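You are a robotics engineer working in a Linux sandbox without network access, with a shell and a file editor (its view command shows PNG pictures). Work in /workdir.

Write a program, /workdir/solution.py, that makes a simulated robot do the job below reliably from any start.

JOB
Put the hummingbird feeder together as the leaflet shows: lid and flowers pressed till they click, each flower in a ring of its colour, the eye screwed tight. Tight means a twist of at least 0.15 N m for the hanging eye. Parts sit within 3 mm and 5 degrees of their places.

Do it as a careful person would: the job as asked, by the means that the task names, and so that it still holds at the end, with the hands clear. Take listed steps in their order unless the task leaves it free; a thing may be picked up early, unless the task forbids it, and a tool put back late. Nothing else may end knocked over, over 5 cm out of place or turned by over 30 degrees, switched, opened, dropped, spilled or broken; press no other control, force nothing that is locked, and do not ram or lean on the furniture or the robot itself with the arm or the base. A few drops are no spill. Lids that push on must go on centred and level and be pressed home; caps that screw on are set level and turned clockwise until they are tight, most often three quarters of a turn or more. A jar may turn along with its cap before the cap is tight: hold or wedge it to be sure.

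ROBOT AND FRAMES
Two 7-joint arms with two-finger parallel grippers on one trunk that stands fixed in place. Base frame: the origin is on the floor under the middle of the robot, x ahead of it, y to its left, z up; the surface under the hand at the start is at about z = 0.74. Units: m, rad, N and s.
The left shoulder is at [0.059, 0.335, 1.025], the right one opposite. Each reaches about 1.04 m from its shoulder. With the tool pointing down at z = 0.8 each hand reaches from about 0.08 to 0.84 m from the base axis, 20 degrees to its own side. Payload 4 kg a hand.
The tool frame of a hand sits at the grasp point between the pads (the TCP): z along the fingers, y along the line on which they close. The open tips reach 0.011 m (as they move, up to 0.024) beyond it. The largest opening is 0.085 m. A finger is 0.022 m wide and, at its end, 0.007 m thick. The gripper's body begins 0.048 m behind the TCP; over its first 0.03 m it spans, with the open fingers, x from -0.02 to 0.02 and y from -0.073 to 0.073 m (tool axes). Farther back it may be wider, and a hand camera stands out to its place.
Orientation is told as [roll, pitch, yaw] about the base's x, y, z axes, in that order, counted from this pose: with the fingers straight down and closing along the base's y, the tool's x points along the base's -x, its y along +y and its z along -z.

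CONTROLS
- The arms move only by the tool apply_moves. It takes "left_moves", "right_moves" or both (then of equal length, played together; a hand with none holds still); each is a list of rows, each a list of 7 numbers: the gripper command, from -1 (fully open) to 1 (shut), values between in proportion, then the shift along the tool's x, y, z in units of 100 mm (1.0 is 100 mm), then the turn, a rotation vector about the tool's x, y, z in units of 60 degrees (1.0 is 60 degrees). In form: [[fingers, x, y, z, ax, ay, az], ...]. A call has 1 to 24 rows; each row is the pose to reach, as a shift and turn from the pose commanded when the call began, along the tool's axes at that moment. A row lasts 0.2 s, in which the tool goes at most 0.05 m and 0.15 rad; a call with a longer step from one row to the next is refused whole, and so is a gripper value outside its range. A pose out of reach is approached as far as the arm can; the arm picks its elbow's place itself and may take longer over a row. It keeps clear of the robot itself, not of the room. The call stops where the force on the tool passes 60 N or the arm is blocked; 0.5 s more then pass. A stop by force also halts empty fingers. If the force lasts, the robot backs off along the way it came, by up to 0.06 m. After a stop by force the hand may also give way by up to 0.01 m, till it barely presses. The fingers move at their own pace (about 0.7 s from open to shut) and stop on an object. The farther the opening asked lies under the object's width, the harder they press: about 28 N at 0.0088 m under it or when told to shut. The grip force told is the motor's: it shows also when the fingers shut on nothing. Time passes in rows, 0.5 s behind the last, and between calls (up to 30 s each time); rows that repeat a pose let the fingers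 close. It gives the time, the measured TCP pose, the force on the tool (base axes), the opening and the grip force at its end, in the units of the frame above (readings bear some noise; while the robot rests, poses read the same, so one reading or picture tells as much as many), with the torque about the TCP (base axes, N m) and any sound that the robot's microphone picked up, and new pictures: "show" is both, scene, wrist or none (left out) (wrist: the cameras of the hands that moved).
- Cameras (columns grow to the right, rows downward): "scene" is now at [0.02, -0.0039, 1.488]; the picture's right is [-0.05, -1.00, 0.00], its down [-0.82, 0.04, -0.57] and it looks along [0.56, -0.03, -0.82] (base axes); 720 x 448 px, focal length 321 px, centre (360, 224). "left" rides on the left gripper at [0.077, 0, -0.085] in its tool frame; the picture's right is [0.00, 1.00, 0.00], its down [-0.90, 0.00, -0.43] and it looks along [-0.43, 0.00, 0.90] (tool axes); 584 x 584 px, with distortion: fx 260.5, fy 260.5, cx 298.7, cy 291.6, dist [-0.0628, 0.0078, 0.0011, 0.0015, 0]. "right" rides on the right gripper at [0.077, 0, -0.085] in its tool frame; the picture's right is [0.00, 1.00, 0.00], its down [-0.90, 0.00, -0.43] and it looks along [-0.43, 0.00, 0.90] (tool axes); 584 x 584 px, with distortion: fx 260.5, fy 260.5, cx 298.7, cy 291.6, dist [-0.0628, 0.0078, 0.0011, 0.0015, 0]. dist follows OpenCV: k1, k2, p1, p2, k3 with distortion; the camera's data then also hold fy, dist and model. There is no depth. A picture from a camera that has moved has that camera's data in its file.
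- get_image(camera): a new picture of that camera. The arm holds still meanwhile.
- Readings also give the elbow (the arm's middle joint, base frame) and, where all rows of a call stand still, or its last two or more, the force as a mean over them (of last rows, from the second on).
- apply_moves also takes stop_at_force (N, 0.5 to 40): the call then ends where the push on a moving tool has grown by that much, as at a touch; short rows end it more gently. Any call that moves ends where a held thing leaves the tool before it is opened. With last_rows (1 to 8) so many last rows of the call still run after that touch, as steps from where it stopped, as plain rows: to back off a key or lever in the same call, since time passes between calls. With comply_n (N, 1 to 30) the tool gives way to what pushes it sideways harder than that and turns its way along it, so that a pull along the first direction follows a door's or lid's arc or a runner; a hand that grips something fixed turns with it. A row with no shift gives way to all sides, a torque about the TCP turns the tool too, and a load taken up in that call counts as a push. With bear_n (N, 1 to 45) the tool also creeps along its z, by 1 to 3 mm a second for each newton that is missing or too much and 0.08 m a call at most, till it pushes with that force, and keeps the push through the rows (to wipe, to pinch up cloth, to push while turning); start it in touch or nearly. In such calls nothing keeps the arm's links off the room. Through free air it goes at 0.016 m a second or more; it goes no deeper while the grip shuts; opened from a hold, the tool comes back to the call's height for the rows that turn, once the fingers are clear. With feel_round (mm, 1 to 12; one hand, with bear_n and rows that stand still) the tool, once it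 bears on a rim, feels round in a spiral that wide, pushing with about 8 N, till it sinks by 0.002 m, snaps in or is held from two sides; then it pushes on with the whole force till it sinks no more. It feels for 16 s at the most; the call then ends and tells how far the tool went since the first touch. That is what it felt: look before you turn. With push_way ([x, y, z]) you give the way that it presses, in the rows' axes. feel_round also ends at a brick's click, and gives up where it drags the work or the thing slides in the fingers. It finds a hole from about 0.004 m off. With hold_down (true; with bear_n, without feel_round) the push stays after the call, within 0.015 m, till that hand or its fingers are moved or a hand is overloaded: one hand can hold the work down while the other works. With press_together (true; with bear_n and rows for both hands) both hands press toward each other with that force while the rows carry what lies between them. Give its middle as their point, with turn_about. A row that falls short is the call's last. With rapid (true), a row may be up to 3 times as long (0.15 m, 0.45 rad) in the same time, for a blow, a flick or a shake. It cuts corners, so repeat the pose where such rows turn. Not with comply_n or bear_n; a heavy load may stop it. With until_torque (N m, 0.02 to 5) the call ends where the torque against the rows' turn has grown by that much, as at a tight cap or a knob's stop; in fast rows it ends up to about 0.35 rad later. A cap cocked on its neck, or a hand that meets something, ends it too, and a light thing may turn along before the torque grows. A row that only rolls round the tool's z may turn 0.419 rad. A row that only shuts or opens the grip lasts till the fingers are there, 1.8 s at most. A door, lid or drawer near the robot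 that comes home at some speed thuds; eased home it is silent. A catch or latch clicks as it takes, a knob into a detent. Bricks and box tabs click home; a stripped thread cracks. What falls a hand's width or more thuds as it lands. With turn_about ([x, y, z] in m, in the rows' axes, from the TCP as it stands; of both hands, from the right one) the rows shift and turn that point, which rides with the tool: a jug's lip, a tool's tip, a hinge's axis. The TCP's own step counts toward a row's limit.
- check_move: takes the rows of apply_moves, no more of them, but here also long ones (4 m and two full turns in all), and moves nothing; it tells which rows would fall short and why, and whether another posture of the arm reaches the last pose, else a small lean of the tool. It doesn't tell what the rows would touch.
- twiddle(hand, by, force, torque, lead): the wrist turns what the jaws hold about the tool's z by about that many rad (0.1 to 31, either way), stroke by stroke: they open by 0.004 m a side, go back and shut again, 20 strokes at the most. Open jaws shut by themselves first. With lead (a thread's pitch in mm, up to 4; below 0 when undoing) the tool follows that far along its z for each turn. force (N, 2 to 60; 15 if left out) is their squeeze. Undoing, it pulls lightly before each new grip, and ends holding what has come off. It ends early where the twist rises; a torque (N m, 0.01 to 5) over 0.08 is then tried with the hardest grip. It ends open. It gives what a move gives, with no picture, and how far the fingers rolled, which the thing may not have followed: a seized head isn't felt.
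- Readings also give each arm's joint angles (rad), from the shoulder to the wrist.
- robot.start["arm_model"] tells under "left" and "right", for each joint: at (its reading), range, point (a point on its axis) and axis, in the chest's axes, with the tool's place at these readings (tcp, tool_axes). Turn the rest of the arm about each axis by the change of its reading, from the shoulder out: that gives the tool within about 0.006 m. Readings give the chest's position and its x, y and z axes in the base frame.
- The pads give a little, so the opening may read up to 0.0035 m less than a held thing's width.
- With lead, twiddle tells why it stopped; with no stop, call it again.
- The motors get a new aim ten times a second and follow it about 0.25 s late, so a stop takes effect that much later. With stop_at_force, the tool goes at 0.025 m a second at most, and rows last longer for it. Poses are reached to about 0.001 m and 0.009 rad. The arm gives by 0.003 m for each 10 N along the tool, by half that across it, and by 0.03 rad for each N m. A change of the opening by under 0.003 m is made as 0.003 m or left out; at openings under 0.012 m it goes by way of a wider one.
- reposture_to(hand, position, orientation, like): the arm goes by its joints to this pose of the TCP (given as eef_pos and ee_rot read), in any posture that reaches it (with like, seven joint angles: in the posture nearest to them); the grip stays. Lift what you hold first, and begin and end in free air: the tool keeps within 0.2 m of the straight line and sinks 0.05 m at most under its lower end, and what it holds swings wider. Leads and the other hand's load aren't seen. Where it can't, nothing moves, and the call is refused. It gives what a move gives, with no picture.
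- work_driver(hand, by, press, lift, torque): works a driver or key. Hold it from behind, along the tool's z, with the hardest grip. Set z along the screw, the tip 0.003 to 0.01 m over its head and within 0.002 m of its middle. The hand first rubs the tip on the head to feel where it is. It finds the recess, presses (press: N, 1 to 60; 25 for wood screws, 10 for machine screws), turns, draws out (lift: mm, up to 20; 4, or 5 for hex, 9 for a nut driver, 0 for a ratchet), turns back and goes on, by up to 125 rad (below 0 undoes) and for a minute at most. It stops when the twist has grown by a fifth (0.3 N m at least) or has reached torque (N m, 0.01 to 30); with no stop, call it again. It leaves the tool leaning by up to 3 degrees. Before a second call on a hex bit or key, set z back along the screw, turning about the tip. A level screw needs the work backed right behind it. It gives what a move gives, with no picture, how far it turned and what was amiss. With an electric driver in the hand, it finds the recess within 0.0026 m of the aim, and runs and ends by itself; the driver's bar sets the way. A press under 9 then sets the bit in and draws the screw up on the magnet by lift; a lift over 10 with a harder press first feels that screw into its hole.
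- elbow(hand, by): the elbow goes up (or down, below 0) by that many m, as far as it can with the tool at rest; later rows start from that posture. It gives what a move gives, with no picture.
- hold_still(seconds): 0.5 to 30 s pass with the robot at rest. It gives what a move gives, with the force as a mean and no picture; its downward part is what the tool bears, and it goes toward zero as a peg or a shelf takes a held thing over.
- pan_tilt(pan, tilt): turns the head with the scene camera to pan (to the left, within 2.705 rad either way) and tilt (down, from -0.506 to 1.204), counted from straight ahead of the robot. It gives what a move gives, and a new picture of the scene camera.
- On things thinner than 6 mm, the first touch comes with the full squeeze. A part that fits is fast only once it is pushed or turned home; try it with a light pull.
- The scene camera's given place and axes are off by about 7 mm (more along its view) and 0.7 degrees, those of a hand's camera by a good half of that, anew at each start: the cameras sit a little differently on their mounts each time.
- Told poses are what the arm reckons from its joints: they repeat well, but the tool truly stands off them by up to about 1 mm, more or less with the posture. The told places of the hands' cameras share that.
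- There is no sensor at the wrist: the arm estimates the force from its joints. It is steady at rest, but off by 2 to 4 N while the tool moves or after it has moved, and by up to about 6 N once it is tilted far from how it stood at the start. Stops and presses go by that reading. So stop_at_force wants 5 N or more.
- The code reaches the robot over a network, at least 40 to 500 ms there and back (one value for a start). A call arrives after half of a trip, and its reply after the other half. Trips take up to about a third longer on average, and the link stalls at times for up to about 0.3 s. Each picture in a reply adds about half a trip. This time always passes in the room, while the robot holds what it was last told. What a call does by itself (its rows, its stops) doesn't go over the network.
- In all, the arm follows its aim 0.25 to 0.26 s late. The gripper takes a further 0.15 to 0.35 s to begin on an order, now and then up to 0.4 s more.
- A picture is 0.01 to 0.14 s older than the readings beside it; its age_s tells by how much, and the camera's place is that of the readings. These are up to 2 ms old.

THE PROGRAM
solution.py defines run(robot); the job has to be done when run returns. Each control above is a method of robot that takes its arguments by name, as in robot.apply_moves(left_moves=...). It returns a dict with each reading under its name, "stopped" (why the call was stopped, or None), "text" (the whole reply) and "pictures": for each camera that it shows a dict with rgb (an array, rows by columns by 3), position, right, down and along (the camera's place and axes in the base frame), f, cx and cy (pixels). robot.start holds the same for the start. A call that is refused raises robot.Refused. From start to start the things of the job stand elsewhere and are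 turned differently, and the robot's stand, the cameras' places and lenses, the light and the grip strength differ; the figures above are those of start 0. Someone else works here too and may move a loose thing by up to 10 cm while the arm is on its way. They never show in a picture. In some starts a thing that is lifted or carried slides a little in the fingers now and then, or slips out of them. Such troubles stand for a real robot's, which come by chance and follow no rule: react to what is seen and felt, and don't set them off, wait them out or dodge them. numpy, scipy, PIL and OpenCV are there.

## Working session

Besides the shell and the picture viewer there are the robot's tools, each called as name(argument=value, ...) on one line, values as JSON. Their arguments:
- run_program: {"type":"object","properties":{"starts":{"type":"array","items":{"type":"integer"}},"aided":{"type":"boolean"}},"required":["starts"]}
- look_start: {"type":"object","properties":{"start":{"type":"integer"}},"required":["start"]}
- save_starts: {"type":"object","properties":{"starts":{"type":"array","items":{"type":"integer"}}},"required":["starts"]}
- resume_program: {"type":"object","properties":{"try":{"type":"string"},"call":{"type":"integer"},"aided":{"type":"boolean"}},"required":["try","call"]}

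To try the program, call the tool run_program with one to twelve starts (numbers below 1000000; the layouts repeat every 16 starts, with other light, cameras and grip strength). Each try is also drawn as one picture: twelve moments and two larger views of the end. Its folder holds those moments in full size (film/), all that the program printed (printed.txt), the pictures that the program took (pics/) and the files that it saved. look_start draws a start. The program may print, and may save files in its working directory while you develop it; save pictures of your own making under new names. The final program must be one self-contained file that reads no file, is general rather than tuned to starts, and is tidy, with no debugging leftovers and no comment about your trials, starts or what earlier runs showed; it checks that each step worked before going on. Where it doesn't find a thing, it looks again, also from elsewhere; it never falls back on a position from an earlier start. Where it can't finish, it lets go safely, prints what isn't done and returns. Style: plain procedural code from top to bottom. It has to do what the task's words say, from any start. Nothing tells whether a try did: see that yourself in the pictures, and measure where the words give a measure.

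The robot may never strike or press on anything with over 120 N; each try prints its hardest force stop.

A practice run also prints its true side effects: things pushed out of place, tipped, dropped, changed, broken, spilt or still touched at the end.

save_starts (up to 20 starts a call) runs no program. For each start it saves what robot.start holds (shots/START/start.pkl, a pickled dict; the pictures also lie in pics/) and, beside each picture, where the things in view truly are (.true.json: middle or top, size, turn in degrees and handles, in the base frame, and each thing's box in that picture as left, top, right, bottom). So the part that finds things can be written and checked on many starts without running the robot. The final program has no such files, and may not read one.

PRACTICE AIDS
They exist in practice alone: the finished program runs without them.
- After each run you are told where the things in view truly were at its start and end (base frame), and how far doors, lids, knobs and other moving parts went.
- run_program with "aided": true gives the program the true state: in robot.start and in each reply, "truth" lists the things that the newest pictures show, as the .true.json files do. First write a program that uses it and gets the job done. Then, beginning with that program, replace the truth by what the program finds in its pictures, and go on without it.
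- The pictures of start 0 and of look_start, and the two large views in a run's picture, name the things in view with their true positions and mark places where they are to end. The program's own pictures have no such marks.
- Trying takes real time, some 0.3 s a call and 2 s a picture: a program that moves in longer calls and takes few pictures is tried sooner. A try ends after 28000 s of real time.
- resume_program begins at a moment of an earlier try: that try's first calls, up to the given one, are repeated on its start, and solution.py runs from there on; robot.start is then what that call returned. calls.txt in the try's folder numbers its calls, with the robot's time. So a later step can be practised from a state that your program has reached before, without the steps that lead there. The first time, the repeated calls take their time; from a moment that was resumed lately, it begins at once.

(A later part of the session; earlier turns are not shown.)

run_program(starts=[0,1,2,3,4,5,6,7,8,9,10,11], aided=true)

```text
start 0: the program ran to its end; ended at 889 s after 371 calls; force stops 0; side effects: none; picture: runs/038_start0/film.png
truly, at the start (base frame, m): feeder dish middle [0.507, 0.003, 0.8], turned -112.0 degrees; perch ring middle [0.556, -0.292, 0.746], turned -13.0 degrees; spacer tube middle [0.72, 0.039, 0.757], turned -150.0 degrees; ant moat middle [0.758, -0.244, 0.752], turned 132.0 degrees; red feeder lid middle [0.423, 0.205, 0.752], turned -12.0 degrees; yellow feeder flower middle [0.707, -0.045, 0.752], turned -5.0 degrees; white feeder flower middle [0.62, 0.186, 0.752], turned -42.0 degrees; yellow feeder flower middle [0.652, -0.054, 0.752], turned 109.0 degrees; white feeder flower middle [0.57, 0.258, 0.752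], turned 76.0 degrees; yellow feeder flower middle [0.659, 0.313, 0.752], turned 57.0 degrees; white feeder flower middle [0.742, -0.16, 0.752], turned -108.0 degrees; hanging eye middle [0.501, -0.127, 0.749], turned -176.0 degrees; flower rack middle [0.71, 0.17, 0.748], turned -90.0 degrees; thumb nut middle [0.6, -0.5, 0.747], turned -90.0 degrees; leaflet middle [0.929, -0.04, 0.873], turned -90.0 degrees
truly, at the end (base frame, m): feeder dish middle [0.449, 0.034, 0.8], turned -110.0 degrees; perch ring middle [0.556, -0.292, 0.746], turned -13.0 degrees; spacer tube middle [0.72, 0.039, 0.757], turned -150.0 degrees; ant moat middle [0.758, -0.244, 0.752], turned 132.0 degrees; red feeder lid middle [0.449, 0.034, 0.778], turned 0.0 degrees; yellow feeder flower middle [0.717, -0.049, 0.749], turned -12.0 degrees; white feeder flower middle [0.62, 0.186, 0.752], turned -42.0 degrees; yellow feeder flower middle [0.424, 0.078, 0.777], turned 110.0 degrees; white feeder flower middle [0.57, 0.258, 0.752], turned 76.0 degrees; yellow feeder flower middle [0.659, 0.313, 0.752], turned 57.0 degrees; white feeder flower middle [0.742, -0.16, 0.752], turned -108.0 degrees; hanging eye middle [0.501, -0.127, 0.749], turned -176.0 degrees; lamp crown middle [0.5, -0.525, 0.776], turned -90.0 degrees
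5 troubles; Not done: yellow flower, yellow flower, white flower, white flower, white flower, perch, spacer, moat, eye.

start 1: the program ran to its end; ended at 1912 s after 950 calls; force stops 0; side effects: none; picture: runs/038_start1/film.png
truly, at the start (base frame, m): feeder dish middle [0.469, -0.045, 0.8], turned 148.0 degrees; perch ring middle [0.463, -0.291, 0.746], turned -156.0 degrees; spacer tube middle [0.705, -0.129, 0.757], turned -175.0 degrees; ant moat middle [0.683, -0.255, 0.752], turned 85.0 degrees; red feeder lid middle [0.466, 0.231, 0.752], turned 65.0 degrees; yellow feeder flower middle [0.636, -0.021, 0.752], turned -9.0 degrees; white feeder flower middle [0.677, 0.348, 0.752], turned -173.0 degrees; yellow feeder flower middle [0.653, -0.183, 0.752], turned -21.0 degrees; white feeder flower middle [0.616, 0.266, 0.752], turned -153.0 degrees; yellow feeder flower middle [0.563, 0.096, 0.752], turned -35.0 degrees; white feeder flower middle [0.684, 0.024, 0.752], turned 155.0 degrees; hanging eye middle [0.68, -0.079, 0.749], turned 69.0 degrees; flower rack middle [0.71, 0.17, 0.748], turned -90.0 degrees
truly, at the end (base frame, m): feeder dish middle [0.472, -0.046, 0.8], turned 148.0 degrees; perch ring middle [0.472, -0.046, 0.782], turned 179.0 degrees; spacer tube middle [0.472, -0.046, 0.808], turned -160.0 degrees; ant moat middle [0.473, -0.046, 0.837], turned 84.0 degrees; red feeder lid middle [0.472, -0.046, 0.778], turned -180.0 degrees; yellow feeder flower middle [0.497, -0.089, 0.777], turned 111.0 degrees; white feeder flower middle [0.447, -0.089, 0.777], turned -143.0 degrees; yellow feeder flower middle [0.497, -0.002, 0.777], turned -95.0 degrees; white feeder flower middle [0.522, -0.045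, 0.777], turned 28.0 degrees; yellow feeder flower middle [0.422, -0.046, 0.777], turned -51.0 degrees; white feeder flower middle [0.447, -0.002, 0.777], turned 171.0 degrees; hanging eye middle [0.564, -0.021, 0.749], turned -91.0 degrees; lamp crown middle [0.5, -0.525, 0.776], turned -90.0 degrees
7 troubles; Not done: eye.

start 2: the program ran to its end; ended at 2364 s after 1093 calls; force stops 0; side effects: none; picture: runs/038_start2/film.png
truly, at the start (base frame, m): feeder dish middle [0.488, -0.02, 0.8], turned -107.0 degrees; perch ring middle [0.367, -0.265, 0.746], turned 99.0 degrees; spacer tube middle [0.642, -0.112, 0.757], turned -8.0 degrees; ant moat middle [0.641, -0.214, 0.752], turned -129.0 degrees; red feeder lid middle [0.546, 0.243, 0.752], turned -26.0 degrees; yellow feeder flower middle [0.684, 0.299, 0.752], turned 151.0 degrees; white feeder flower middle [0.588, 0.103, 0.752], turned -91.0 degrees; yellow feeder flower middle [0.733, 0.063, 0.752], turned -79.0 degrees; white feeder flower middle [0.702, 0.383, 0.752], turned 63.0 degrees; yellow feeder flower middle [0.61, 0.0, 0.752], turned 71.0 degrees; white feeder flower middle [0.67, 0.056, 0.752], turned 147.0 degrees; hanging eye middle [0.76, -0.274, 0.749], turned 128.0 degrees; flower rack middle [0.71, 0.17, 0.748], turned -90.0 degrees
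truly, at the end (base frame, m): feeder dish middle [0.489, -0.02, 0.8], turned -109.0 degrees; perch ring middle [0.49, -0.02, 0.782], turned 74.0 degrees; spacer tube middle [0.489, -0.02, 0.808], turned -162.0 degrees; ant moat middle [0.488, -0.02, 0.837], turned 38.0 degrees; red feeder lid middle [0.489, -0.02, 0.778], turned 74.0 degrees; yellow feeder flower middle [0.44, -0.032, 0.777], turned 150.0 degrees; white feeder flower middle [0.454, 0.016, 0.777], turned -137.0 degrees; yellow feeder flower middle [0.503, 0.028, 0.777], turned 160.0 degrees; white feeder flower middle [0.537, -0.008, 0.777], turned -87.0 degrees; yellow feeder flower middle [0.523, -0.056, 0.777], turned 124.0 degrees; white feeder flower middle [0.475, -0.068, 0.777], turned -124.0 degrees; hanging eye middle [0.76, -0.274, 0.749], turned 128.0 degrees; lamp crown middle [0.5, -0.525, 0.776], turned -90.0 degrees
8 troubles; Not done: moat, eye.

start 3: the program ran to its end; ended at 1881 s after 942 calls; force stops 0; side effects: none; picture: runs/038_start3/film.png
truly, at the start (base frame, m): feeder dish middle [0.508, 0.119, 0.8], turned -80.0 degrees; perch ring middle [0.463, -0.171, 0.746], turned 65.0 degrees; spacer tube middle [0.68, 0.153, 0.757], turned 29.0 degrees; ant moat middle [0.671, -0.199, 0.752], turned 154.0 degrees; red feeder lid middle [0.408, 0.312, 0.752], turned -16.0 degrees; yellow feeder flower middle [0.682, 0.008, 0.752], turned -43.0 degrees; white feeder flower middle [0.796, 0.271, 0.752], turned -105.0 degrees; yellow feeder flower middle [0.627, 0.281, 0.752], turned -79.0 degrees; white feeder flower middle [0.707, 0.105, 0.752], turned -168.0 degrees; yellow feeder flower middle [0.627, 0.137, 0.752], turned 81.0 degrees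; white feeder flower middle [0.636, 0.088, 0.752], turned -150.0 degrees; hanging eye middle [0.73, -0.283, 0.749], turned 154.0 degrees; flower rack middle [0.71, 0.27, 0.748], turned -90.0 degrees
truly, at the end (base frame, m): perch ring middle [0.517, 0.125, 0.782], turned -171.0 degrees; ant moat middle [0.517, 0.124, 0.837], turned -157.0 degrees; red feeder lid middle [0.516, 0.125, 0.778], turned -51.0 degrees; yellow feeder flower middle [0.548, 0.086, 0.777], turned 85.0 degrees; white feeder flower middle [0.485, 0.164, 0.777], turned -171.0 degrees; yellow feeder flower middle [0.534, 0.171, 0.777], turned 139.0 degrees; white feeder flower middle [0.498, 0.078, 0.777], turned -48.0 degrees; yellow feeder flower middle [0.467, 0.117, 0.777], turned 135.0 degrees; white feeder flower middle [0.566, 0.132, 0.777], turned 144.0 degrees; hanging eye middle [0.516, 0.125, 0.873], turned 134.0 degrees; lamp crown middle [0.5, -0.425, 0.776], turned -90.0 degrees; lamp tank middle [0.55, -0.62, 0.831], turned -90.0 degrees
5 troubles; The feeder is complete.

start 4: the program ran to its end; ended at 2057 s after 829 calls; force stops 0; side effects: none; picture: runs/038_start4/film.png
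truly, at the start (base frame, m): feeder dish middle [0.5, -0.03, 0.8], turned 115.0 degrees; perch ring middle [0.56, -0.287, 0.746], turned 174.0 degrees; spacer tube middle [0.773, -0.4, 0.757], turned -82.0 degrees; ant moat middle [0.763, -0.17, 0.752], turned 51.0 degrees; red feeder lid middle [0.408, 0.244, 0.752], turned -110.0 degrees; yellow feeder flower middle [0.798, 0.193, 0.752], turned 21.0 degrees; white feeder flower middle [0.635, 0.057, 0.752], turned -21.0 degrees; yellow feeder flower middle [0.718, -0.027, 0.752], turned -91.0 degrees; white feeder flower middle [0.778, -0.076, 0.752], turned -56.0 degrees; yellow feeder flower middle [0.699, 0.353, 0.752], turned -40.0 degrees; white feeder flower middle [0.599, 0.253, 0.752], turned -163.0 degrees; hanging eye middle [0.683, -0.096, 0.749], turned 91.0 degrees; flower rack middle [0.71, 0.17, 0.748], turned -90.0 degrees; lamp crown middle [0.5, -0.525, 0.776], turned -90.0 degrees; thumb nut middle [0.6, -0.5, 0.747], turned -90.0 degrees
truly, at the end (base frame, m): feeder dish middle [0.503, -0.031, 0.8], turned 114.0 degrees; perch ring middle [0.402, -0.002, 0.771], turned -106.0 degrees; spacer tube middle [0.773, -0.4, 0.757], turned -82.0 degrees; ant moat middle [0.763, -0.17, 0.752], turned 51.0 degrees; red feeder lid middle [0.503, -0.031, 0.778], turned 14.0 degrees; yellow feeder flower middle [0.468, 0.005, 0.777], turned -10.0 degrees; white feeder flower middle [0.517, 0.017, 0.777], turned -126.0 degrees; yellow feeder flower middle [0.49, -0.079, 0.777], turned 30.0 degrees; white feeder flower middle [0.538, -0.067, 0.777], turned 79.0 degrees; yellow feeder flower middle [0.552, -0.019, 0.777], turned -24.0 degrees; white feeder flower middle [0.455, -0.043, 0.777],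 turned -143.0 degrees; hanging eye middle [0.683, -0.096, 0.749], turned 91.0 degrees; lamp crown middle [0.5, -0.525, 0.776], turned -90.0 degrees
10 troubles; Not done: perch, spacer, moat, eye.

start 5: the program ran to its end; ended at 1524 s after 677 calls; force stops 0; side effects: none; picture: runs/038_start5/film.png
truly, at the start (base frame, m): feeder dish middle [0.455, 0.044, 0.8], turned 113.0 degrees; perch ring middle [0.559, -0.199, 0.746], turned 69.0 degrees; spacer tube middle [0.577, -0.017, 0.757], turned -80.0 degrees; ant moat middle [0.774, -0.243, 0.752], turned 5.0 degrees; red feeder lid middle [0.531, 0.253, 0.752], turned -170.0 degrees; yellow feeder flower middle [0.669, 0.071, 0.752], turned 84.0 degrees; white feeder flower middle [0.758, 0.143, 0.752], turned -109.0 degrees; yellow feeder flower middle [0.796, 0.368, 0.752], turned -124.0 degrees; white feeder flower middle [0.614, 0.095, 0.752], turned 76.0 degrees; yellow feeder flower middle [0.681, 0.233, 0.757], turned -92.0 degrees; white feeder flower middle [0.76, -0.065, 0.752], turned 25.0 degrees; hanging eye middle [0.645, -0.021, 0.749], turned 122.0 degrees; lamp crown middle [0.5, -0.425, 0.776], turned -90.0 degrees; thumb nut middle [0.6, -0.4, 0.747], turned -90.0 degrees; thumb nut middle [0.6, -0.47, 0.747], turned -90.0 degrees; sooty cracked globe middle [0.71, -0.46, 0.795], turned -90.0 degrees
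truly, at the end (base frame, m): feeder dish middle [0.457, 0.043, 0.8], turned 115.0 degrees; perch ring middle [0.367, -0.011, 0.771], turned -179.0 degrees; spacer tube middle [0.577, -0.017, 0.757], turned -80.0 degrees; ant moat middle [0.774, -0.243, 0.752], turned 5.0 degrees; red feeder lid middle [0.457, 0.043, 0.778], turned -59.0 degrees; yellow feeder flower middle [0.407, 0.042, 0.777], turned 41.0 degrees; white feeder flower middle [0.431, 0.085, 0.777], turned -168.0 degrees; yellow feeder flower middle [0.483, 0.0, 0.777], turned -18.0 degrees; white feeder flower middle [0.433, -0.001, 0.777], turned 123.0 degrees; yellow feeder flower middle [0.481, 0.086, 0.777], turned 133.0 degrees; white feeder flower middle [0.507, 0.043, 0.777], turned 177.0 degrees; hanging eye middle [0.645, -0.021, 0.749], turned 122.0 degrees; lamp crown middle [0.5, -0.425, 0.776], turned -90.0 degrees; lamp tank middle [0.55, -0.62, 0.831], turned -90.0 degrees
6 troubles; Not done: perch, spacer, moat, eye.

start 6: the program ran to its end; ended at 1903 s after 913 calls; force stops 0; side effects: none; picture: runs/038_start6/film.png
truly, at the start (base frame, m): feeder dish middle [0.466, 0.143, 0.8], turned -137.0 degrees; perch ring middle [0.513, -0.079, 0.746], turned -92.0 degrees; spacer tube middle [0.732, 0.066, 0.757], turned 161.0 degrees; ant moat middle [0.751, -0.203, 0.752], turned -64.0 degrees; red feeder lid middle [0.509, 0.418, 0.752], turned -138.0 degrees; yellow feeder flower middle [0.604, 0.56, 0.752], turned -179.0 degrees; white feeder flower middle [0.685, 0.202, 0.752], turned 156.0 degrees; yellow feeder flower middle [0.772, 0.184, 0.752], turned -93.0 degrees; white feeder flower middle [0.787, 0.139, 0.752], turned -82.0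 degrees; yellow feeder flower middle [0.757, 0.01, 0.752], turned 141.0 degrees; white feeder flower middle [0.724, 0.147, 0.752], turned -132.0 degrees; hanging eye middle [0.625, 0.131, 0.749], turned -45.0 degrees; flower rack middle [0.71, 0.37, 0.748], turned -90.0 degrees; lamp crown middle [0.5, -0.325, 0.776], turned -90.0 degrees; thumb nut middle [0.6, -0.3, 0.747], turned -90.0 degrees; leaflet middle [0.929, 0.16, 0.873], turned -90.0 degrees
truly, at the end (base frame, m): feeder dish middle [0.47, 0.145, 0.8], turned -137.0 degrees; perch ring middle [0.47, 0.146, 0.782], turned 0.0 degrees; ant moat middle [0.47, 0.145, 0.837], turned 70.0 degrees; red feeder lid middle [0.47, 0.145, 0.778], turned 0.0 degrees; white feeder flower middle [0.495, 0.189, 0.777], turned 37.0 degrees; yellow feeder flower middle [0.445, 0.102, 0.777], turned 38.0 degrees; white feeder flower middle [0.42, 0.146, 0.777], turned -52.0 degrees; yellow feeder flower middle [0.445, 0.189, 0.777], turned 49.0 degrees; white feeder flower middle [0.495, 0.102, 0.777], turned -55.0 degrees; hanging eye middle [0.625, 0.131, 0.749], turned -45.0 degrees; lamp tank middle [0.55, -0.52, 0.831], turned -90.0 degrees; lamp crown middle [0.5, -0.325, 0.776], turned -90.0 degrees; clear globe middle [0.505, -0.69, 0.795], turned -90.0 degrees
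8 troubles; Not done: moat, eye.

start 7: the program ran to its end; ended at 1848 s after 879 calls; force stops 0; side effects: none; picture: runs/038_start7/film.png
truly, at the start (base frame, m): feeder dish middle [0.555, -0.04, 0.8], turned -90.0 degrees; perch ring middle [0.382, -0.26, 0.746], turned 113.0 degrees; spacer tube middle [0.755, -0.145, 0.757], turned 150.0 degrees; ant moat middle [0.695, 0.037, 0.752], turned -13.0 degrees; red feeder lid middle [0.376, 0.124, 0.752], turned 2.0 degrees; yellow feeder flower middle [0.781, 0.058, 0.752], turned -83.0 degrees; white feeder flower middle [0.677, -0.056, 0.752], turned 116.0 degrees; yellow feeder flower middle [0.52, 0.115, 0.752], turned -107.0 degrees; white feeder flower middle [0.593, 0.095, 0.752], turned 87.0 degrees; yellow feeder flower middle [0.696, 0.277, 0.752], turned 16.0 degrees; white feeder flower middle [0.704, -0.122, 0.752], turned -179.0 degrees; hanging eye middle [0.731, -0.251, 0.749], turned -167.0 degrees; flower rack middle [0.71, 0.17, 0.748], turned -90.0 degrees
truly, at the end (base frame, m): feeder dish middle [0.562, -0.04, 0.8], turned -93.0 degrees; perch ring middle [0.563, -0.041, 0.782], turned 147.0 degrees; spacer tube middle [0.561, -0.04, 0.808], turned 111.0 degrees; ant moat middle [0.562, -0.041, 0.837], turned -85.0 degrees; red feeder lid middle [0.562, -0.04, 0.778], turned 147.0 degrees; yellow feeder flower middle [0.56, -0.09, 0.777], turned -11.0 degrees; white feeder flower middle [0.518, -0.063, 0.777], turned 128.0 degrees; yellow feeder flower middle [0.52, -0.013, 0.777], turned -107.0 degrees; white feeder flower middle [0.565, 0.01, 0.777], turned -5.0 degrees; yellow feeder flower middle [0.607, -0.017, 0.777], turned -136.0 degrees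; hanging eye middle [0.731, -0.251, 0.749], turned -167.0 degrees; lamp crown middle [0.5, -0.525, 0.776], turned -90.0 degrees
6 troubles; Not done: moat, eye.

start 8: the program ran to its end; ended at 1700 s after 819 calls; force stops 0; side effects: none; picture: runs/038_start8/film.png
truly, at the start (base frame, m): feeder dish middle [0.529, -0.051, 0.8], turned -92.0 degrees; perch ring middle [0.525, -0.3, 0.746], turned -97.0 degrees; spacer tube middle [0.721, -0.264, 0.757], turned 94.0 degrees; ant moat middle [0.704, -0.375, 0.752], turned 118.0 degrees; red feeder lid middle [0.434, 0.133, 0.752], turned 167.0 degrees; yellow feeder flower middle [0.731, 0.312, 0.752], turned -4.0 degrees; white feeder flower middle [0.688, -0.038, 0.752], turned -165.0 degrees; yellow feeder flower middle [0.815, 0.213, 0.752], turned 110.0 degrees; white feeder flower middle [0.767, -0.136, 0.752], turned 163.0 degrees; yellow feeder flower middle [0.686, 0.051, 0.752], turned 60.0 degrees; white feeder flower middle [0.61, 0.224, 0.752], turned -26.0 degrees; hanging eye middle [0.699, -0.16, 0.749], turned -105.0 degrees; flower rack middle [0.71, 0.17, 0.748], turned -90.0 degrees; lamp crown middle [0.5, -0.525, 0.776], turned -90.0 degrees; thumb nut middle [0.6, -0.5, 0.747], turned -90.0 degrees
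truly, at the end (base frame, m): feeder dish middle [0.538, -0.055, 0.8], turned -93.0 degrees; perch ring middle [0.538, -0.054, 0.782], turned 163.0 degrees; spacer tube middle [0.465, 0.01, 0.748], turned 119.0 degrees; ant moat middle [0.704, -0.375, 0.752], turned 118.0 degrees; red feeder lid middle [0.538, -0.055, 0.778], turned -77.0 degrees; yellow feeder flower middle [0.549, -0.104, 0.777], turned -83.0 degrees; white feeder flower middle [0.501, -0.089, 0.777], turned 27.0 degrees; yellow feeder flower middle [0.575, -0.021, 0.777], turned -26.0 degrees; white feeder flower middle [0.527, -0.006, 0.777], turned 131.0 degrees; yellow feeder flower middle [0.49, -0.04, 0.777], turned 57.0 degrees; white feeder flower middle [0.586, -0.07, 0.777], turned -44.0 degrees; hanging eye middle [0.699, -0.16, 0.749], turned -105.0 degrees; lamp crown middle [0.5, -0.525, 0.776], turned -90.0 degrees
5 troubles; Not done: spacer, moat, eye.

start 9: the program ran to its end; ended at 1936 s after 910 calls; force stops 0; side effects: none; picture: runs/038_start9/film.png
truly, at the start (base frame, m): feeder dish middle [0.591, -0.061, 0.8], turned 12.0 degrees; perch ring middle [0.505, -0.298, 0.746], turned -61.0 degrees; spacer tube middle [0.671, -0.202, 0.757], turned -151.0 degrees; ant moat middle [0.766, -0.002, 0.752], turned 168.0 degrees; red feeder lid middle [0.417, 0.259, 0.752], turned -92.0 degrees; yellow feeder flower middle [0.465, -0.063, 0.752], turned -86.0 degrees; white feeder flower middle [0.591, 0.147, 0.752], turned 13.0 degrees; yellow feeder flower middle [0.782, -0.156, 0.752], turned 6.0 degrees; white feeder flower middle [0.631, 0.327, 0.752], turned 46.0 degrees; yellow feeder flower middle [0.526, 0.118, 0.752], turned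 -162.0 degrees; white feeder flower middle [0.759, 0.302, 0.752], turned -84.0 degrees; hanging eye middle [0.762, -0.322, 0.749], turned 106.0 degrees; flower rack middle [0.71, 0.17, 0.748], turned -90.0 degrees; thumb nut middle [0.6, -0.5, 0.747], turned -90.0 degrees; lamp crown middle [0.5, -0.525, 0.776], turned -90.0 degrees
truly, at the end (base frame, m): feeder dish middle [0.599, -0.06, 0.8], turned 8.0 degrees; perch ring middle [0.599, -0.06, 0.782], turned 72.0 degrees; ant moat middle [0.6, -0.06, 0.837], turned 161.0 degrees; red feeder lid middle [0.599, -0.06, 0.778], turned -168.0 degrees; yellow feeder flower middle [0.55, -0.07, 0.777], turned 10.0 degrees; white feeder flower middle [0.566, -0.023, 0.777], turned -36.0 degrees; yellow feeder flower middle [0.633, -0.097, 0.777], turned 122.0 degrees; white feeder flower middle [0.584, -0.107, 0.777], turned 58.0 degrees; yellow feeder flower middle [0.615, -0.013, 0.777], turned 76.0 degrees; white feeder flower middle [0.648, -0.05, 0.777], turned 168.0 degrees; hanging eye middle [0.599, -0.06, 0.872], turned 113.0 degrees; lamp crown middle [0.5, -0.525, 0.776], turned -90.0 degrees
3 troubles; The feeder is complete.

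start 10: the program ran to its end; ended at 1802 s after 741 calls; force stops 0; side effects: hum flower0 on the floor; picture: runs/038_start10/film.png
truly, at the start (base frame, m): feeder dish middle [0.488, -0.07, 0.8], turned 111.0 degrees; perch ring middle [0.558, -0.321, 0.746], turned -93.0 degrees; spacer tube middle [0.724, -0.014, 0.757], turned 152.0 degrees; ant moat middle [0.752, -0.22, 0.752], turned 50.0 degrees; red feeder lid middle [0.495, 0.254, 0.752], turned -42.0 degrees; yellow feeder flower middle [0.599, 0.074, 0.752], turned -148.0 degrees; white feeder flower middle [0.7, 0.334, 0.752], turned -91.0 degrees; yellow feeder flower middle [0.7, -0.078, 0.752], turned 164.0 degrees; white feeder flower middle [0.676, 0.0, 0.752], turned -2.0 degrees; yellow feeder flower middle [0.71, 0.063, 0.752], turned 104.0 degrees; white feeder flower middle [0.723, -0.145, 0.752], turned -108.0 degrees; hanging eye middle [0.726, -0.319, 0.749], turned 139.0 degrees; flower rack middle [0.71, 0.17, 0.748], turned -90.0 degrees; lamp crown middle [0.5, -0.525, 0.776], turned -90.0 degrees; thumb nut middle [0.6, -0.5, 0.747], turned -90.0 degrees; thumb nut middle [0.6, -0.57, 0.747], turned -90.0 degrees
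truly, at the end (base frame, m): feeder dish middle [0.49, -0.071, 0.8], turned 111.0 degrees; perch ring middle [0.558, -0.321, 0.746], turned -93.0 degrees; spacer tube middle [0.724, -0.014, 0.757], turned 152.0 degrees; ant moat middle [0.752, -0.22, 0.752], turned 50.0 degrees; red feeder lid middle [0.49, -0.071, 0.778], turned 45.0 degrees; white feeder flower middle [0.7, 0.334, 0.752], turned -91.0 degrees; yellow feeder flower middle [0.442, -0.057, 0.777], turned 138.0 degrees; white feeder flower middle [0.676, 0.0, 0.752], turned -2.0 degrees; yellow feeder flower middle [0.503, -0.119, 0.777], turned -169.0 degrees; white feeder flower middle [0.723, -0.145, 0.752], turned -108.0 degrees; hanging eye middle [0.726, -0.319, 0.749], turned 139.0 degrees; lamp crown middle [0.5, -0.525, 0.776], turned -90.0 degrees
6 troubles; Not done: yellow flower, white flower, white flower, white flower, perch, spacer, moat, eye.

start 11: the program ran to its end; ended at 2050 s after 976 calls; force stops 0; side effects: none; picture: runs/038_start11/film.png
truly, at the start (base frame, m): feeder dish middle [0.438, -0.022, 0.8], turned -72.0 degrees; perch ring middle [0.489, -0.25, 0.746], turned 99.0 degrees; spacer tube middle [0.613, -0.049, 0.757], turned 5.0 degrees; ant moat middle [0.747, -0.043, 0.752], turned 101.0 degrees; red feeder lid middle [0.506, 0.19, 0.752], turned 179.0 degrees; yellow feeder flower middle [0.678, 0.372, 0.752], turned 70.0 degrees; white feeder flower middle [0.575, 0.346, 0.752], turned -176.0 degrees; yellow feeder flower middle [0.617, 0.0, 0.752], turned -55.0 degrees; white feeder flower middle [0.802, 0.231, 0.752], turned -22.0 degrees; yellow feeder flower middle [0.688, 0.058, 0.752], turned 65.0 degrees; white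 feeder flower middle [0.677, -0.001, 0.752], turned 152.0 degrees; hanging eye middle [0.763, -0.218, 0.749], turned 105.0 degrees; flower rack middle [0.71, 0.17, 0.748], turned -90.0 degrees; thumb nut middle [0.6, -0.5, 0.747], turned -90.0 degrees; lamp crown middle [0.5, -0.525, 0.776], turned -90.0 degrees
truly, at the end (base frame, m): feeder dish middle [0.442, -0.021, 0.8], turned -72.0 degrees; perch ring middle [0.442, -0.021, 0.782], turned -76.0 degrees; spacer tube middle [0.443, -0.022, 0.807], turned -54.0 degrees; ant moat middle [0.442, -0.021, 0.837], turned -139.0 degrees; red feeder lid middle [0.442, -0.021, 0.778], turned 164.0 degrees; yellow feeder flower middle [0.394, -0.008, 0.777], turned 55.0 degrees; white feeder flower middle [0.43, 0.027, 0.777], turned 32.0 degrees; yellow feeder flower middle [0.478, 0.013, 0.777], turned -81.0 degrees; white feeder flower middle [0.49, -0.035, 0.777], turned 159.0 degrees; yellow feeder flower middle [0.454, -0.07, 0.777], turned -141.0 degrees; white feeder flower middle [0.406, -0.056, 0.777], turned -163.0 degrees; hanging eye middle [0.442, -0.021, 0.872], turned 120.0 degrees; lamp crown middle [0.5, -0.525, 0.776], turned -90.0 degrees
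5 troubles; The feeder is complete.
```

```bash
cd /workdir && for s in 0 1 2 4 5 6 7 8 10; do echo "--- $s"; grep "Trouble\|DROP\|Not done\|Traceback\|Error" runs/038_start$s/log.txt | cut -c1-150; done
```

```text
--- 0
  DROP ('yellow flower', 'rise') [ 0.6486 -0.0485  0.9203]
Trouble: the yellow flower slipped out of the left hand.
Trouble: the yellow flower is out of reach.
Trouble: the yellow flower is out of reach.
Trouble: the yellow flower is out of reach.
Trouble: the yellow flower is out of reach.
Not done: yellow flower, yellow flower, white flower, white flower, white flower, perch, spacer, moat, eye.
--- 1
Trouble: the lid slipped out of the left hand.
  DROP ('white flower', 'carry') [0.4207 0.0047 0.9205]
Trouble: the white flower slipped out of the right hand.
  DROP ('perch', 'aim') [0.4713 0.0719 0.9204]
Trouble: the perch slipped out of the left hand.
  DROP ('eye', 'rise') [ 0.6644 -0.071   0.9204]
Trouble: the eye slipped out of the right hand.
Trouble: no eye is to be seen.
Trouble: no eye is to be seen.
Trouble: no eye is to be seen.
Not done: eye.
--- 2
  DROP ('yellow flower', 'carry') [ 0.4202 -0.0398  0.92  ]
Trouble: the yellow flower slipped out of the left hand.
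Trouble: the left hand didn't get the white flower.
Trouble: the perch doesn't sit right.
  DROP ('spacer', 'carry') [0.3766 0.013  0.9197]
Trouble: the spacer slipped out of the right hand.
  DROP ('moat', 'aim') [0.3761 0.0114 0.9194]
Trouble: the moat slipped out of the right hand.
Trouble: the moat doesn't sit right.
Trouble: no moat is to be seen.
Trouble: no moat is to be seen.
Not done: moat, eye.
--- 4
  DROP ('yellow flower', 'rise') [ 0.7099 -0.0253  0.9204]
Trouble: the yellow flower slipped out of the right hand.
Trouble: the left hand didn't get the yellow flower.
Trouble: the right hand didn't get the yellow flower.
Trouble: the right hand didn't get the yellow flower.
Trouble: the right hand didn't get the yellow flower.
Trouble: the white flower is no longer where it was.
  DROP ('perch', 'carry') [0.3913 0.0005 0.9201]
Trouble: the perch slipped out of the right hand.
Trouble: the perch isn't where it was.
Trouble: the perch isn't where it was.
Trouble: the perch isn't where it was.
Not done: perch, spacer, moat, eye.
--- 5
  DROP ('yellow flower', 'aim') [0.4857 0.1558 0.9202]
Trouble: the yellow flower slipped out of the left hand.
Trouble: the yellow flower doesn't sit right.
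  DROP ('perch', 'carry') [ 0.3565 -0.0161  0.9198]
Trouble: the perch slipped out of the left hand.
Trouble: the perch isn't where it was.
Trouble: the perch isn't where it was.
Trouble: the perch isn't where it was.
Not done: perch, spacer, moat, eye.
--- 6
  DROP ('lid', 'aim') [ 0.613  -0.0346  0.9191]
Trouble: the lid slipped out of the left hand.
  DROP ('yellow flower', 'rise') [0.7694 0.1875 0.9213]
Trouble: the yellow flower slipped out of the left hand.
Trouble: the perch doesn't sit right.
Trouble: the right hand was stopped: stopped in row 4 (right hand): the held thing left the tool; the commanded pose is now the measured one.
Trouble: the moat slipped out of the right hand.
  DROP ('moat', 'aim') [0.3595 0.1174 0.9203]
Trouble: the moat slipped out of the right hand.
Trouble: the moat doesn't sit right.
Trouble: no moat is to be seen.
Not done: moat, eye.
--- 7
  DROP ('yellow flower', 'carry') [ 0.4436 -0.0112  0.9203]
Trouble: the yellow flower slipped out of the right hand.
  DROP ('spacer', 'carry') [ 0.4491 -0.0045  0.9198]
Trouble: the spacer slipped out of the right hand.
  DROP ('moat', 'carry') [ 0.445  -0.0352  0.9196]
Trouble: the moat slipped out of the left hand.
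Trouble: the moat doesn't sit right.
Trouble: no moat is to be seen.
Trouble: no moat is to be seen.
Not done: moat, eye.
--- 8
  DROP ('white flower', 'carry') [0.5362 0.0623 0.9206]
Trouble: the white flower slipped out of the left hand.
  DROP ('spacer', 'aim') [ 0.4266 -0.0208  0.9199]
Trouble: the spacer slipped out of the right hand.
Trouble: no spacer is to be seen.
Trouble: no spacer is to be seen.
Trouble: no spacer is to be seen.
Not done: spacer, moat, eye.
--- 10
Trouble: the lid slipped out of the left hand.
  DROP ('yellow flower', 'carry') [ 0.4223 -0.054   0.9202]
Trouble: the yellow flower slipped out of the left hand.
Trouble: no yellow flower is to be seen.
Trouble: no yellow flower is to be seen.
Trouble: no yellow flower is to be seen.
Trouble: no yellow flower is to be seen.
Not done: yellow flower, white flower, white flower, white flower, perch, spacer, moat, eye.
```

```bash
cd /workdir && for f in runs/031_start2/printed.txt runs/032_start2/printed.txt runs/033_start12/printed.txt runs/033_start14/printed.txt runs/033_start9/printed.txt runs/037_start212/printed.txt runs/038_start1/log.txt runs/038_start10/log.txt ; do echo "--- $f"; grep -v "match " $f | grep -m1 -B5 -A4 "slipped" | cut -c1-170; done; grep -v "match " runs/038_start6/log.txt | grep -B6 -A6 "held thing left" | cut -c1-200
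```

```text
--- runs/031_start2/printed.txt
== #256 t=539 white flower
  examine True white flower at [0.6695 0.0545 0.7525] tilt 0 turn 0.0 | err [-0.5 -1.5  0.5] true tilt 0 yaw 147.0
  pick left b0 l20
  again white flower at [0.6693 0.0542 0.7525] tilt 0 turn 0.0 | err [-0.7 -1.8  0.5] true tilt 0 yaw 147.0
    #275 572.1 apply l p [0.6639, 0.0541, 1.0003] F [-2.2, 0.2, -0.7] w 0.0 32.3  stopped in row 4 (left hand): the held thing left the tool {'heard': 'thud'}
While fitting the white flower: the white flower slipped out of the left hand.
== #275 t=572 white flower
  survey [('perch', 0.37, -0.27), ('spacer', 0.49, -0.44), ('spacer', 0.58, -0.48), ('eye', 0.76, -0.28), ('spacer', 0.64, -0.12), ('moat', 0.64, -0.22), ('white flower',
  examine False white flower at [0.5964 0.0721 0.7525] tilt 0 turn 0.0 | err [ 0.4 -0.9  0.5] true tilt 180 yaw 5.0
  examine True white flower at [0.5874 0.1021 0.7525] tilt 0 turn 0.0 | err [-0.6 -0.9  0.5] true tilt 0 yaw -91.0
--- runs/032_start2/printed.txt
  examine True yellow flower at [0.732 0.062 0.752] tilt 0 turn 0 | err [-0.9 -0.7  0.5] true tilt 0 yaw -79.0
  pick left b15 l38
  again yellow flower at [0.732 0.062 0.752] tilt 0 turn 0 | err [-0.9 -1.1  0.5] true tilt 0 yaw -79.0
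  width 0.026
    #199 425.8 apply l p [0.7215, 0.0605, 0.9172] F [-1.8, -0.2, 2.3] w 0.0 32.0  stopped in row 4 (left hand): the held thing left the tool 
Trouble: the yellow flower slipped out of the left hand.
== #199 t=426 yellow flower
  survey  [('perch', 0.37, -0.27), ('spacer', 0.49, -0.44), ('eye', 0.76, -0.28), ('spacer', 0.64, -0.11), ('moat', 0.64, -0.22), ('white ', 0.59, 0.1), ('yellow', 0.74, 
  on feeder False 000010
  examine True yellow flower at [0.737 0.059 0.752] tilt 0 turn 0 | err [-0.7 -1.2  0.5] true tilt 0 yaw -95.0
--- runs/033_start12/printed.txt
  examine True lid at [0.535 0.263 0.752] tilt 0 turn 93 | err [-0.9  0.2  0.2] true tilt 0 yaw -147.0
  pick left b-86 l38
  again lid at [0.535 0.263 0.752] tilt 0 turn 93 | err [-0.9  0.4  0.2] true tilt 0 yaw -147.0
  width 0.0281
    #74 175.6 apply l p [0.5335, 0.2752, 0.9203] F [2.1, 0.9, 0.8] w 0.0 26.3  stopped in row 4 (left hand): the held thing left the tool 
Trouble: the lid slipped out of the left hand.
== #74 t=176 lid
  survey  [('dish', 0.53, 0.01), ('lid', 0.53, 0.27), ('perch', 0.44, -0.23), ('yellow', 0.72, -0.05), ('yellow', 0.78, -0.07), ('eye', 0.66, -0.32), ('spacer', 0.65, -0.
  examine True dish at [0.528 0.009 0.8  ] tilt 0 turn 0 | err [-2.   0.1  0. ] true tilt 0 yaw 153.0
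  examine True lid at [0.532 0.265 0.752] tilt 0 turn 94 | err [-1.7 -0.1  0.2] true tilt 0 yaw -146.0
--- runs/033_start14/printed.txt
  examine True yellow flower at [0.581 0.332 0.752] tilt 0 turn 0 | err [ 1.  -0.2  0.5] true tilt 0 yaw -179.0
  pick left b0 l0
  again yellow flower at [0.581 0.332 0.752] tilt 0 turn 0 | err [ 0.7 -0.1  0.5] true tilt 0 yaw -179.0
  width 0.026
    #189 414.4 apply l p [0.5228, 0.1206, 0.9197] F [-0.2, 0.0, -0.1] w 0.0 20.5  stopped in row 6 (left hand): the held thing left the tool {'heard': 'thud'}
Trouble: the yellow flower slipped out of the left hand.
== #189 t=414 yellow flower
  survey  [('perch', 0.41, -0.28), ('eye', 0.63, -0.07), ('moat', 0.62, -0.24), ('white ', 0.59, 0.05), ('white ', 0.69, 0.03), ('spacer', 0.79, -0.01), ('yellow', 0.65, 
  on feeder False 001000
  examine True yellow flower at [0.497 0.123 0.753] tilt 180 turn 0 | err [-0.6  1.1  0.5] true tilt 180 yaw 80.0
--- runs/033_start9/printed.txt
  examine True lid at [0.416 0.259 0.752] tilt 0 turn 28 | err [-1.4 -0.3  0.4] true tilt 0 yaw -92.0
  pick left b72 l38
  again lid at [0.415 0.258 0.752] tilt 0 turn 28 | err [-1.5 -1.1  0.4] true tilt 0 yaw -92.0
  width 0.0269
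    #75 185.8 apply l p [0.3924, -0.1915, 0.9194] F [0.4, 1.2, 0.6] w 0.0 25.7  stopped in row 12 (left hand): the held thing left the tool 
Trouble: the lid slipped out of the left hand.
== #75 t=186 lid
  survey  [('dish', 0.59, -0.06), ('lid', 0.35, -0.17), ('perch', 0.5, -0.29), ('yellow', 0.78, -0.16), ('eye', 0.75, -0.32), ('spacer', 0.67, -0.2), ('white ', 0.59, 0.1
  examine True dish at [ 0.589 -0.061  0.8  ] tilt 0 turn 0 | err [-1.7  0.   0. ] true tilt 0 yaw 12.0
  examine True lid at [ 0.35  -0.173  0.752] tilt 0 turn 19 | err [-1.7  0.6  0.4] true tilt 0 yaw 19.0
--- runs/037_start212/printed.txt
  examine True white flower at [0.599 0.253 0.752] tilt 0 turn 0 | err [0.5 0.4 0.5] true tilt 0 yaw -163.0
  pick left b29 l20
  again white flower at [0.599 0.253 0.752] tilt 0 turn 0 | err [0.2 0.5 0.5] true tilt 0 yaw -163.0
  width 0.0256
    #408 783.8 apply l p [0.4943, 0.0781, 0.9205] F [2.8, -0.4, 0.9] w 0.0 29.2  stopped in row 6 (left hand): the held thing left the tool {'heard': 'thud'}
Trouble: the white flower slipped out of the left hand.
== #408 t=784 white flower
  survey  [('perch', 0.56, -0.29), ('eye', 0.68, -0.1), ('spacer', 0.77, -0.4), ('moat', 0.76, -0.17), ('white ', 0.47, 0.11)]
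  on feeder False 111011
  examine True white flower at [0.467 0.108 0.753] tilt 180 turn 0 | err [0.3 0.  0.5] true tilt 180 yaw 23.0
--- runs/038_start1/log.txt
  examine True lid at [0.468 0.23  0.752] tilt 0 turn 65 | err [ 1.6 -0.5  0.3] true tilt 0 yaw 65.0
  pick left b-99 l38
  again lid at [0.467 0.23  0.752] tilt 0 turn 65 | err [ 1.3 -0.6  0.3] true tilt 0 yaw 65.0
  width 0.0272
    #73 157.9 apply l p [0.4699, 0.2408, 0.8092] F [2.8, 1.2, -2.5] w 0.0 23.0  stopped in row 5 (left hand): the held thing left the tool 
Trouble: the lid slipped out of the left hand.
== #74 t=159 lid
  survey  [('dish', 0.47, -0.04), ('lid', 0.47, 0.23), ('perch', 0.46, -0.29), ('spacer', 0.59, -0.48), ('eye', 0.68, -0.08), ('yellow', 0.65, -0.18), ('spacer', 0.71, -0
  examine True dish at [ 0.47  -0.046  0.8  ] tilt 0 turn 0 | err [ 1.2 -1.1  0. ] true tilt 0 yaw 148.0
  examine True lid at [0.468 0.231 0.752] tilt 0 turn 65 | err [ 1.3 -0.3  0.3] true tilt 0 yaw 65.0
--- runs/038_start10/log.txt
  examine True lid at [0.495 0.253 0.752] tilt 0 turn 78 | err [ 0.2 -0.9  0.2] true tilt 0 yaw -42.0
  pick left b-86 l38
  again lid at [0.495 0.254 0.752] tilt 0 turn 78 | err [ 0.1 -0.4  0.2] true tilt 0 yaw -42.0
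  width 0.0268
    #75 178.5 apply l p [0.4941, 0.264, 0.8096] F [-0.4, 0.5, 0.4] w 0.0 24.0  stopped in row 5 (left hand): the held thing left the tool 
Trouble: the lid slipped out of the left hand.
== #76 t=180 lid
  survey  [('dish', 0.49, -0.07), ('lid', 0.49, 0.25), ('perch', 0.56, -0.32), ('yellow', 0.7, -0.08), ('white ', 0.73, -0.14), ('eye', 0.73, -0.32), ('moat', 0.76, -0.22
  examine True dish at [ 0.488 -0.071  0.8  ] tilt 0 turn 0 | err [ 0.4 -1.   0. ] true tilt 0 yaw 111.0
  examine True lid at [0.493 0.254 0.752] tilt 0 turn 78 | err [-0.  -0.6  0.3] true tilt 0 yaw -42.0
The spacer is in place.
== #666 t=1386 moat
  examine True moat at [ 0.751 -0.203  0.755] tilt 0 turn 0 | err [-0.1 -0.1  3.4] true tilt 0 yaw -64.0
  pick right b-15 l38
  again moat at [ 0.751 -0.203  0.755] tilt 0 turn 0 | err [0.2 0.1 3.4] true tilt 0 yaw -64.0
  width 0.0552
    #687 1426.2 apply r p [0.7433, -0.2004, 0.8038] F [0.4, -0.6, 1.8] w 0.0444 0.0  stopped in row 4 (right hand): the held thing left the tool 
Trouble: the right hand was stopped: stopped in row 4 (right hand): the held thing left the tool; the commanded pose is now the measured one.
Trouble: the moat slipped out of the right hand.
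== #688 t=1428 moat
  survey  [('moat', 0.75, -0.2), ('eye', 0.63, 0.13)]
  on feeder False 111111
  examine True moat at [ 0.751 -0.202  0.755] tilt 0 turn 0 | err [ 0.4 -0.1  3.1] true tilt 0 yaw -66.0
  pick right b-15 l38
```

```bash
cd /workdir && cat t_list.py sheet.py pic.py; for s in 2 6 7; do grep -v "match " runs/038_start$s/log.txt | sed -n "/DROP ('moat/,\$p" | cut -c1-190 | head -16; done
```

```text
import sys
from dev import load
L=load(sys.argv[1])
print([(i,e['n'],e['h'][0],e['tag'][:16]) for i,e in enumerate(L) if len(sys.argv)<3 or sys.argv[2] in e['tag']])
import sys,cv2,numpy as np
from dev import load
L=load(sys.argv[1])
idx=eval(sys.argv[2]) if len(sys.argv)>2 else range(len(L))
ims=[]
for i in idx:
    e=L[i]; im=e['pic']['rgb'][...,::-1]
    if e['h']=='scene': im=cv2.resize(im[40:332,214:506],(584,584),interpolation=cv2.INTER_CUBIC)
    else: im=im[::-1,::-1].copy()
    cv2.putText(im,f"{i} #{e['n']} {e['h'][0]} {e['tag']}",(5,575),0,0.7,(255,255,0),2); ims.append(im)
n=4 if len(ims)>9 else 3 if len(ims)>4 else 2
while len(ims)%n: ims.append(ims[0]*0)
o=np.vstack([np.hstack(ims[i:i+n]) for i in range(0,len(ims),n)])
if n>=3: o=cv2.resize(o,None,fx=2.4/n,fy=2.4/n,interpolation=cv2.INTER_AREA)
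cv2.imwrite('pics/a.png',o)
import sys,cv2,numpy as np,glob
ims=[]
for a in sys.argv[1:]:
    r,ns=a.split(':')
    for n in ns.split(','):
        f=glob.glob(f'/workdir/runs/{r}/pics/{int(n):03d}_*.png')[0]
        im=cv2.imread(f)[::-1,::-1].copy(); cv2.putText(im,f"{r} {f.split('/')[-1]}",(5,575),0,0.7,(255,255,0),2); ims.append(im)
n=4 if len(ims)>9 else 3 if len(ims)>4 else 2
while len(ims)%n: ims.append(ims[0]*0)
o=np.vstack([np.hstack(ims[i:i+n]) for i in range(0,len(ims),n)])
if n>=3: o=cv2.resize(o,None,fx=2.7/n,fy=2.7/n,interpolation=cv2.INTER_AREA)
cv2.imwrite('/workdir/pics/a.png',o)
  DROP ('moat', 'aim') [0.3761 0.0114 0.9194]
    #836 1782.2 apply r p [0.3761, 0.0114, 0.9194] F [0.6, 0.5, 0.6] w 0.062 0.0   {'hardest press of base, trunk or arm so far': '42 N'}
    #837 1783.5 apply r p [0.3761, 0.0114, 0.9193] F [0.6, 0.4, 0.8] w 0.062 0.0   {'hardest press of base, trunk or arm so far': '42 N'}
    #838 1785.6 apply r p [0.3761, 0.0114, 0.9193] F [0.6, 0.6, 0.8] w 0.0 32.1   {'hardest press of base, trunk or arm so far': '42 N'}
Trouble: the moat slipped out of the right hand.
== #838 t=1786 moat
    #839 1787.2 apply r p [0.3763, 0.0105, 1.0002] F [0.6, -0.8, -0.5] w 0.0 31.3   {'hardest press of base, trunk or arm so far': '42 N'}
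    #840 1789.7 repos r p [0.3971, -0.1641, 1.0] F [0.3, 1.3, 1.0] w 0.0 31.0   {'hardest press of base, trunk or arm so far': '42 N'}
    #841 1790.8 apply r p [0.3961, -0.1631, 0.9933] F [0.2, 0.0, 0.0] w 0.0 31.1   {'hardest press of base, trunk or arm so far': '42 N'}
    #842 1792.9 apply r p [0.3962, -0.1631, 0.9934] F [0.3, 0.1, -0.1] w 0.0851 0.0   {'hardest press of base, trunk or arm so far': '42 N'}
    #844 1798.0 repos r p [0.5968, -0.1997, 1.0] F [0.5, 0.6, -1.1] w 0.0851 0.0   {'hardest press of base, trunk or arm so far': '42 N'}
    #845 1799.2 apply r p [0.5967, -0.2004, 0.9938] F [-0.6, 1.9, -0.4] w 0.0851 0.1   {'hardest press of base, trunk or arm so far': '42 N'}
    #847 1805.7 repos r p [0.2705, -0.4802, 1.0801] F [-0.3, 0.4, -1.1] w 0.0851 0.1   {'hardest press of base, trunk or arm so far': '42 N'}
    #848 1806.9 apply r p [0.2692, -0.4797, 1.0799] F [0.8, -0.5, 1.0] w 0.0851 0.0   {'hardest press of base, trunk or arm so far': '42 N'}
    #849 1813.8 repos l p [0.597, 0.0994, 1.0] F [-3.0, 1.2, 0.9] w 0.0851 0.1   {'hardest press of base, trunk or arm so far': '42 N'}
    #850 1814.9 apply l p [0.5968, 0.1007, 0.9938] F [-2.4, 0.0, 2.0] w 0.0851 0.1   {'hardest press of base, trunk or arm so far': '42 N'}
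  DROP ('moat', 'aim') [0.3595 0.1174 0.9203]
Trouble: the moat slipped out of the right hand.
== #747 t=1546 moat
  survey  [('eye', 0.63, 0.13), ('moat', 0.27, 0.1)]
  on feeder False 111111
  examine True moat at [0.269 0.1   0.752] tilt 0 turn 0 | err [1.4 0.8 0. ] true tilt 180 yaw -170.0
  pick left b165 l20
  again moat at [0.268 0.099 0.752] tilt 0 turn 0 | err [-0.2  0.5  0. ] true tilt 180 yaw -170.0
  width 0.0548
  held moat at [0.425 0.101 0.902] tilt 0 turn -120 | err [ 2.3  0.7 -0.1] true tilt 180 yaw 70.0 moved [1.7 1.1 0. ]
  aim left b44 l20 lid at [0.472 0.146 0.778] tilt 0 turn -0 | err [1.6 0.3 0. ] true tilt 0 yaw 0.0
    #809 1662.9 apply l p [0.4672, 0.1421, 0.8556] F [1.0, -0.3, 0.7] w 0.0548 22.9 {'stop_at_force': 7} stopped in row 10 (left hand): FORCE 
  lower above 0.3
  on feeder False 111111
Trouble: the moat doesn't sit right.
== #818 t=1682 moat
  DROP ('moat', 'carry') [ 0.445  -0.0352  0.9196]
Trouble: the moat slipped out of the left hand.
== #625 t=1272 moat
  survey  [('eye', 0.73, -0.25), ('moat', 0.38, -0.04)]
  on feeder False 111111
  examine True moat at [ 0.384 -0.043  0.752] tilt 0 turn 0 | err [-0.5  0.2  0. ] true tilt 180 yaw -112.0
  pick right b-30 l20
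  again moat at [ 0.383 -0.042  0.752] tilt 0 turn 0 | err [-0.6  1.2  0. ] true tilt 180 yaw -112.0
  width 0.0552
  held moat at [ 0.445 -0.036  0.901] tilt 0 turn 28 | err [0.2 1.  0.1] true tilt 180 yaw -84.0 moved [ 0.2 -1.  -0. ]
  aim right b-2 l20 lid at [ 0.563 -0.038  0.778] tilt 0 turn 28 | err [0.6 2.7 0. ] true tilt 0 yaw 147.0
    #683 1401.1 apply r p [0.5585, -0.0371, 0.8795] F [-0.5, 0.2, 3.9] w 0.0552 43.7 {'stop_at_force': 7} stopped in row 6 (right hand): FORCE 
    #684 1402.4 apply r p [0.5586, -0.0369, 0.8795] F [0.1, 0.0, 3.3] w 0.0552 43.6 {'stop_at_force': 7} stopped in row 3 (right hand): FORCE 
  lower above 24.1
  on feeder False 111111
Trouble: the moat doesn't sit right.
```

```bash
cd /workdir && grep -l "hardest press" runs/*/printed.txt runs/*/log.txt runs/*/calls.txt; grep -v "match " runs/038_start2/log.txt | grep -m1 -B14 -A3 "hardest press" | cut -c1-220
```

```text
runs/038_start11/log.txt
runs/038_start2/log.txt
  held yellow flower at [ 0.426 -0.036  0.891] tilt 0 turn -0 | err [-1.2 -1.2  0.4] true tilt 1 yaw 150.0 moved [ 0.2 -1.4  0. ]
  aim left b14 l20 lid at [ 0.489 -0.021  0.778] tilt 0 turn -45 | err [-0.1 -0.9  0. ] true tilt 0 yaw 75.0
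    #271 567.1 apply l p [0.435, -0.0331, 0.8069] F [-1.0, -0.4, 2.0] w 0.026 39.6 {'stop_at_force': 7} stopped in row 6 (left hand): FORCE 
  lower above 1.3
    #272 568.7 apply l p [0.4347, -0.0333, 0.8054] F [-0.9, -0.3, 2.4] w 0.026 39.4 {'stop_at_force': 18} stopped in row 4 (left hand): FORCE {'heard': 'snap'}
    #273 570.2 apply l p [0.434, -0.0332, 0.8055] F [-1.0, 0.5, 2.5] w 0.026 39.6 {'stop_at_force': 18} stopped in row 4 (left hand): FORCE 
  on feeder yellow flower at [ 0.441 -0.032  0.777] tilt 0 turn 0 | err [-0.1  0.1 -0. ] true tilt 0 yaw 151.0 001010
The yellow flower is in place.
== #283 t=592 yellow flower
  survey {'wide': False} [('perch', 0.37, -0.26), ('yellow', 0.37, -0.06), ('eye', 0.76, -0.28), ('spacer', 0.64, -0.11), ('moat', 0.64, -0.21), ('white ', 0.59, 0.1), ('white ', 0.67, 0.05), ('white ', 0.7, 0.38)]
  examine True yellow flower at [ 0.366 -0.06   0.753] tilt 180 turn 0 | err [ 0.3 -0.3  0.5] true tilt 180 yaw 130.0
  pick left b45 l0
  again yellow flower at [ 0.365 -0.063  0.753] tilt 180 turn 0 | err [-1.  -2.5  0.5] true tilt 180 yaw 130.0
  width 0.0092
    #326 706.4 apply l p [0.5322, 0.0891, 0.9826] F [-0.9, 0.1, 2.8] w 0.0092 39.7  stopped in row 14 (left hand): the arm was blocked (upper arm on something outside) {'the left upper arm leant on something, up to 47 N'
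     CARRY FAILED left False [0.5322 0.0891 0.9826] [0.55   0.1054 0.9925] b4 l10 b1 l14 [-0.84, 1.747, -1.716, 1.833, 0.661, 0.593, -0.356]
    #327 707.5 apply l p [0.5328, 0.0893, 1.0005] F [-1.1, -0.3, 0.9] w 0.0092 39.8   {'hardest press of base, trunk or arm so far': '42 N'}
    #328 714.0 repos l p [0.5499, 0.1055, 0.9998] F [0.3, 0.0, 1.9] w 0.0092 39.2   {'hardest press of base, trunk or arm so far': '42 N'}
```

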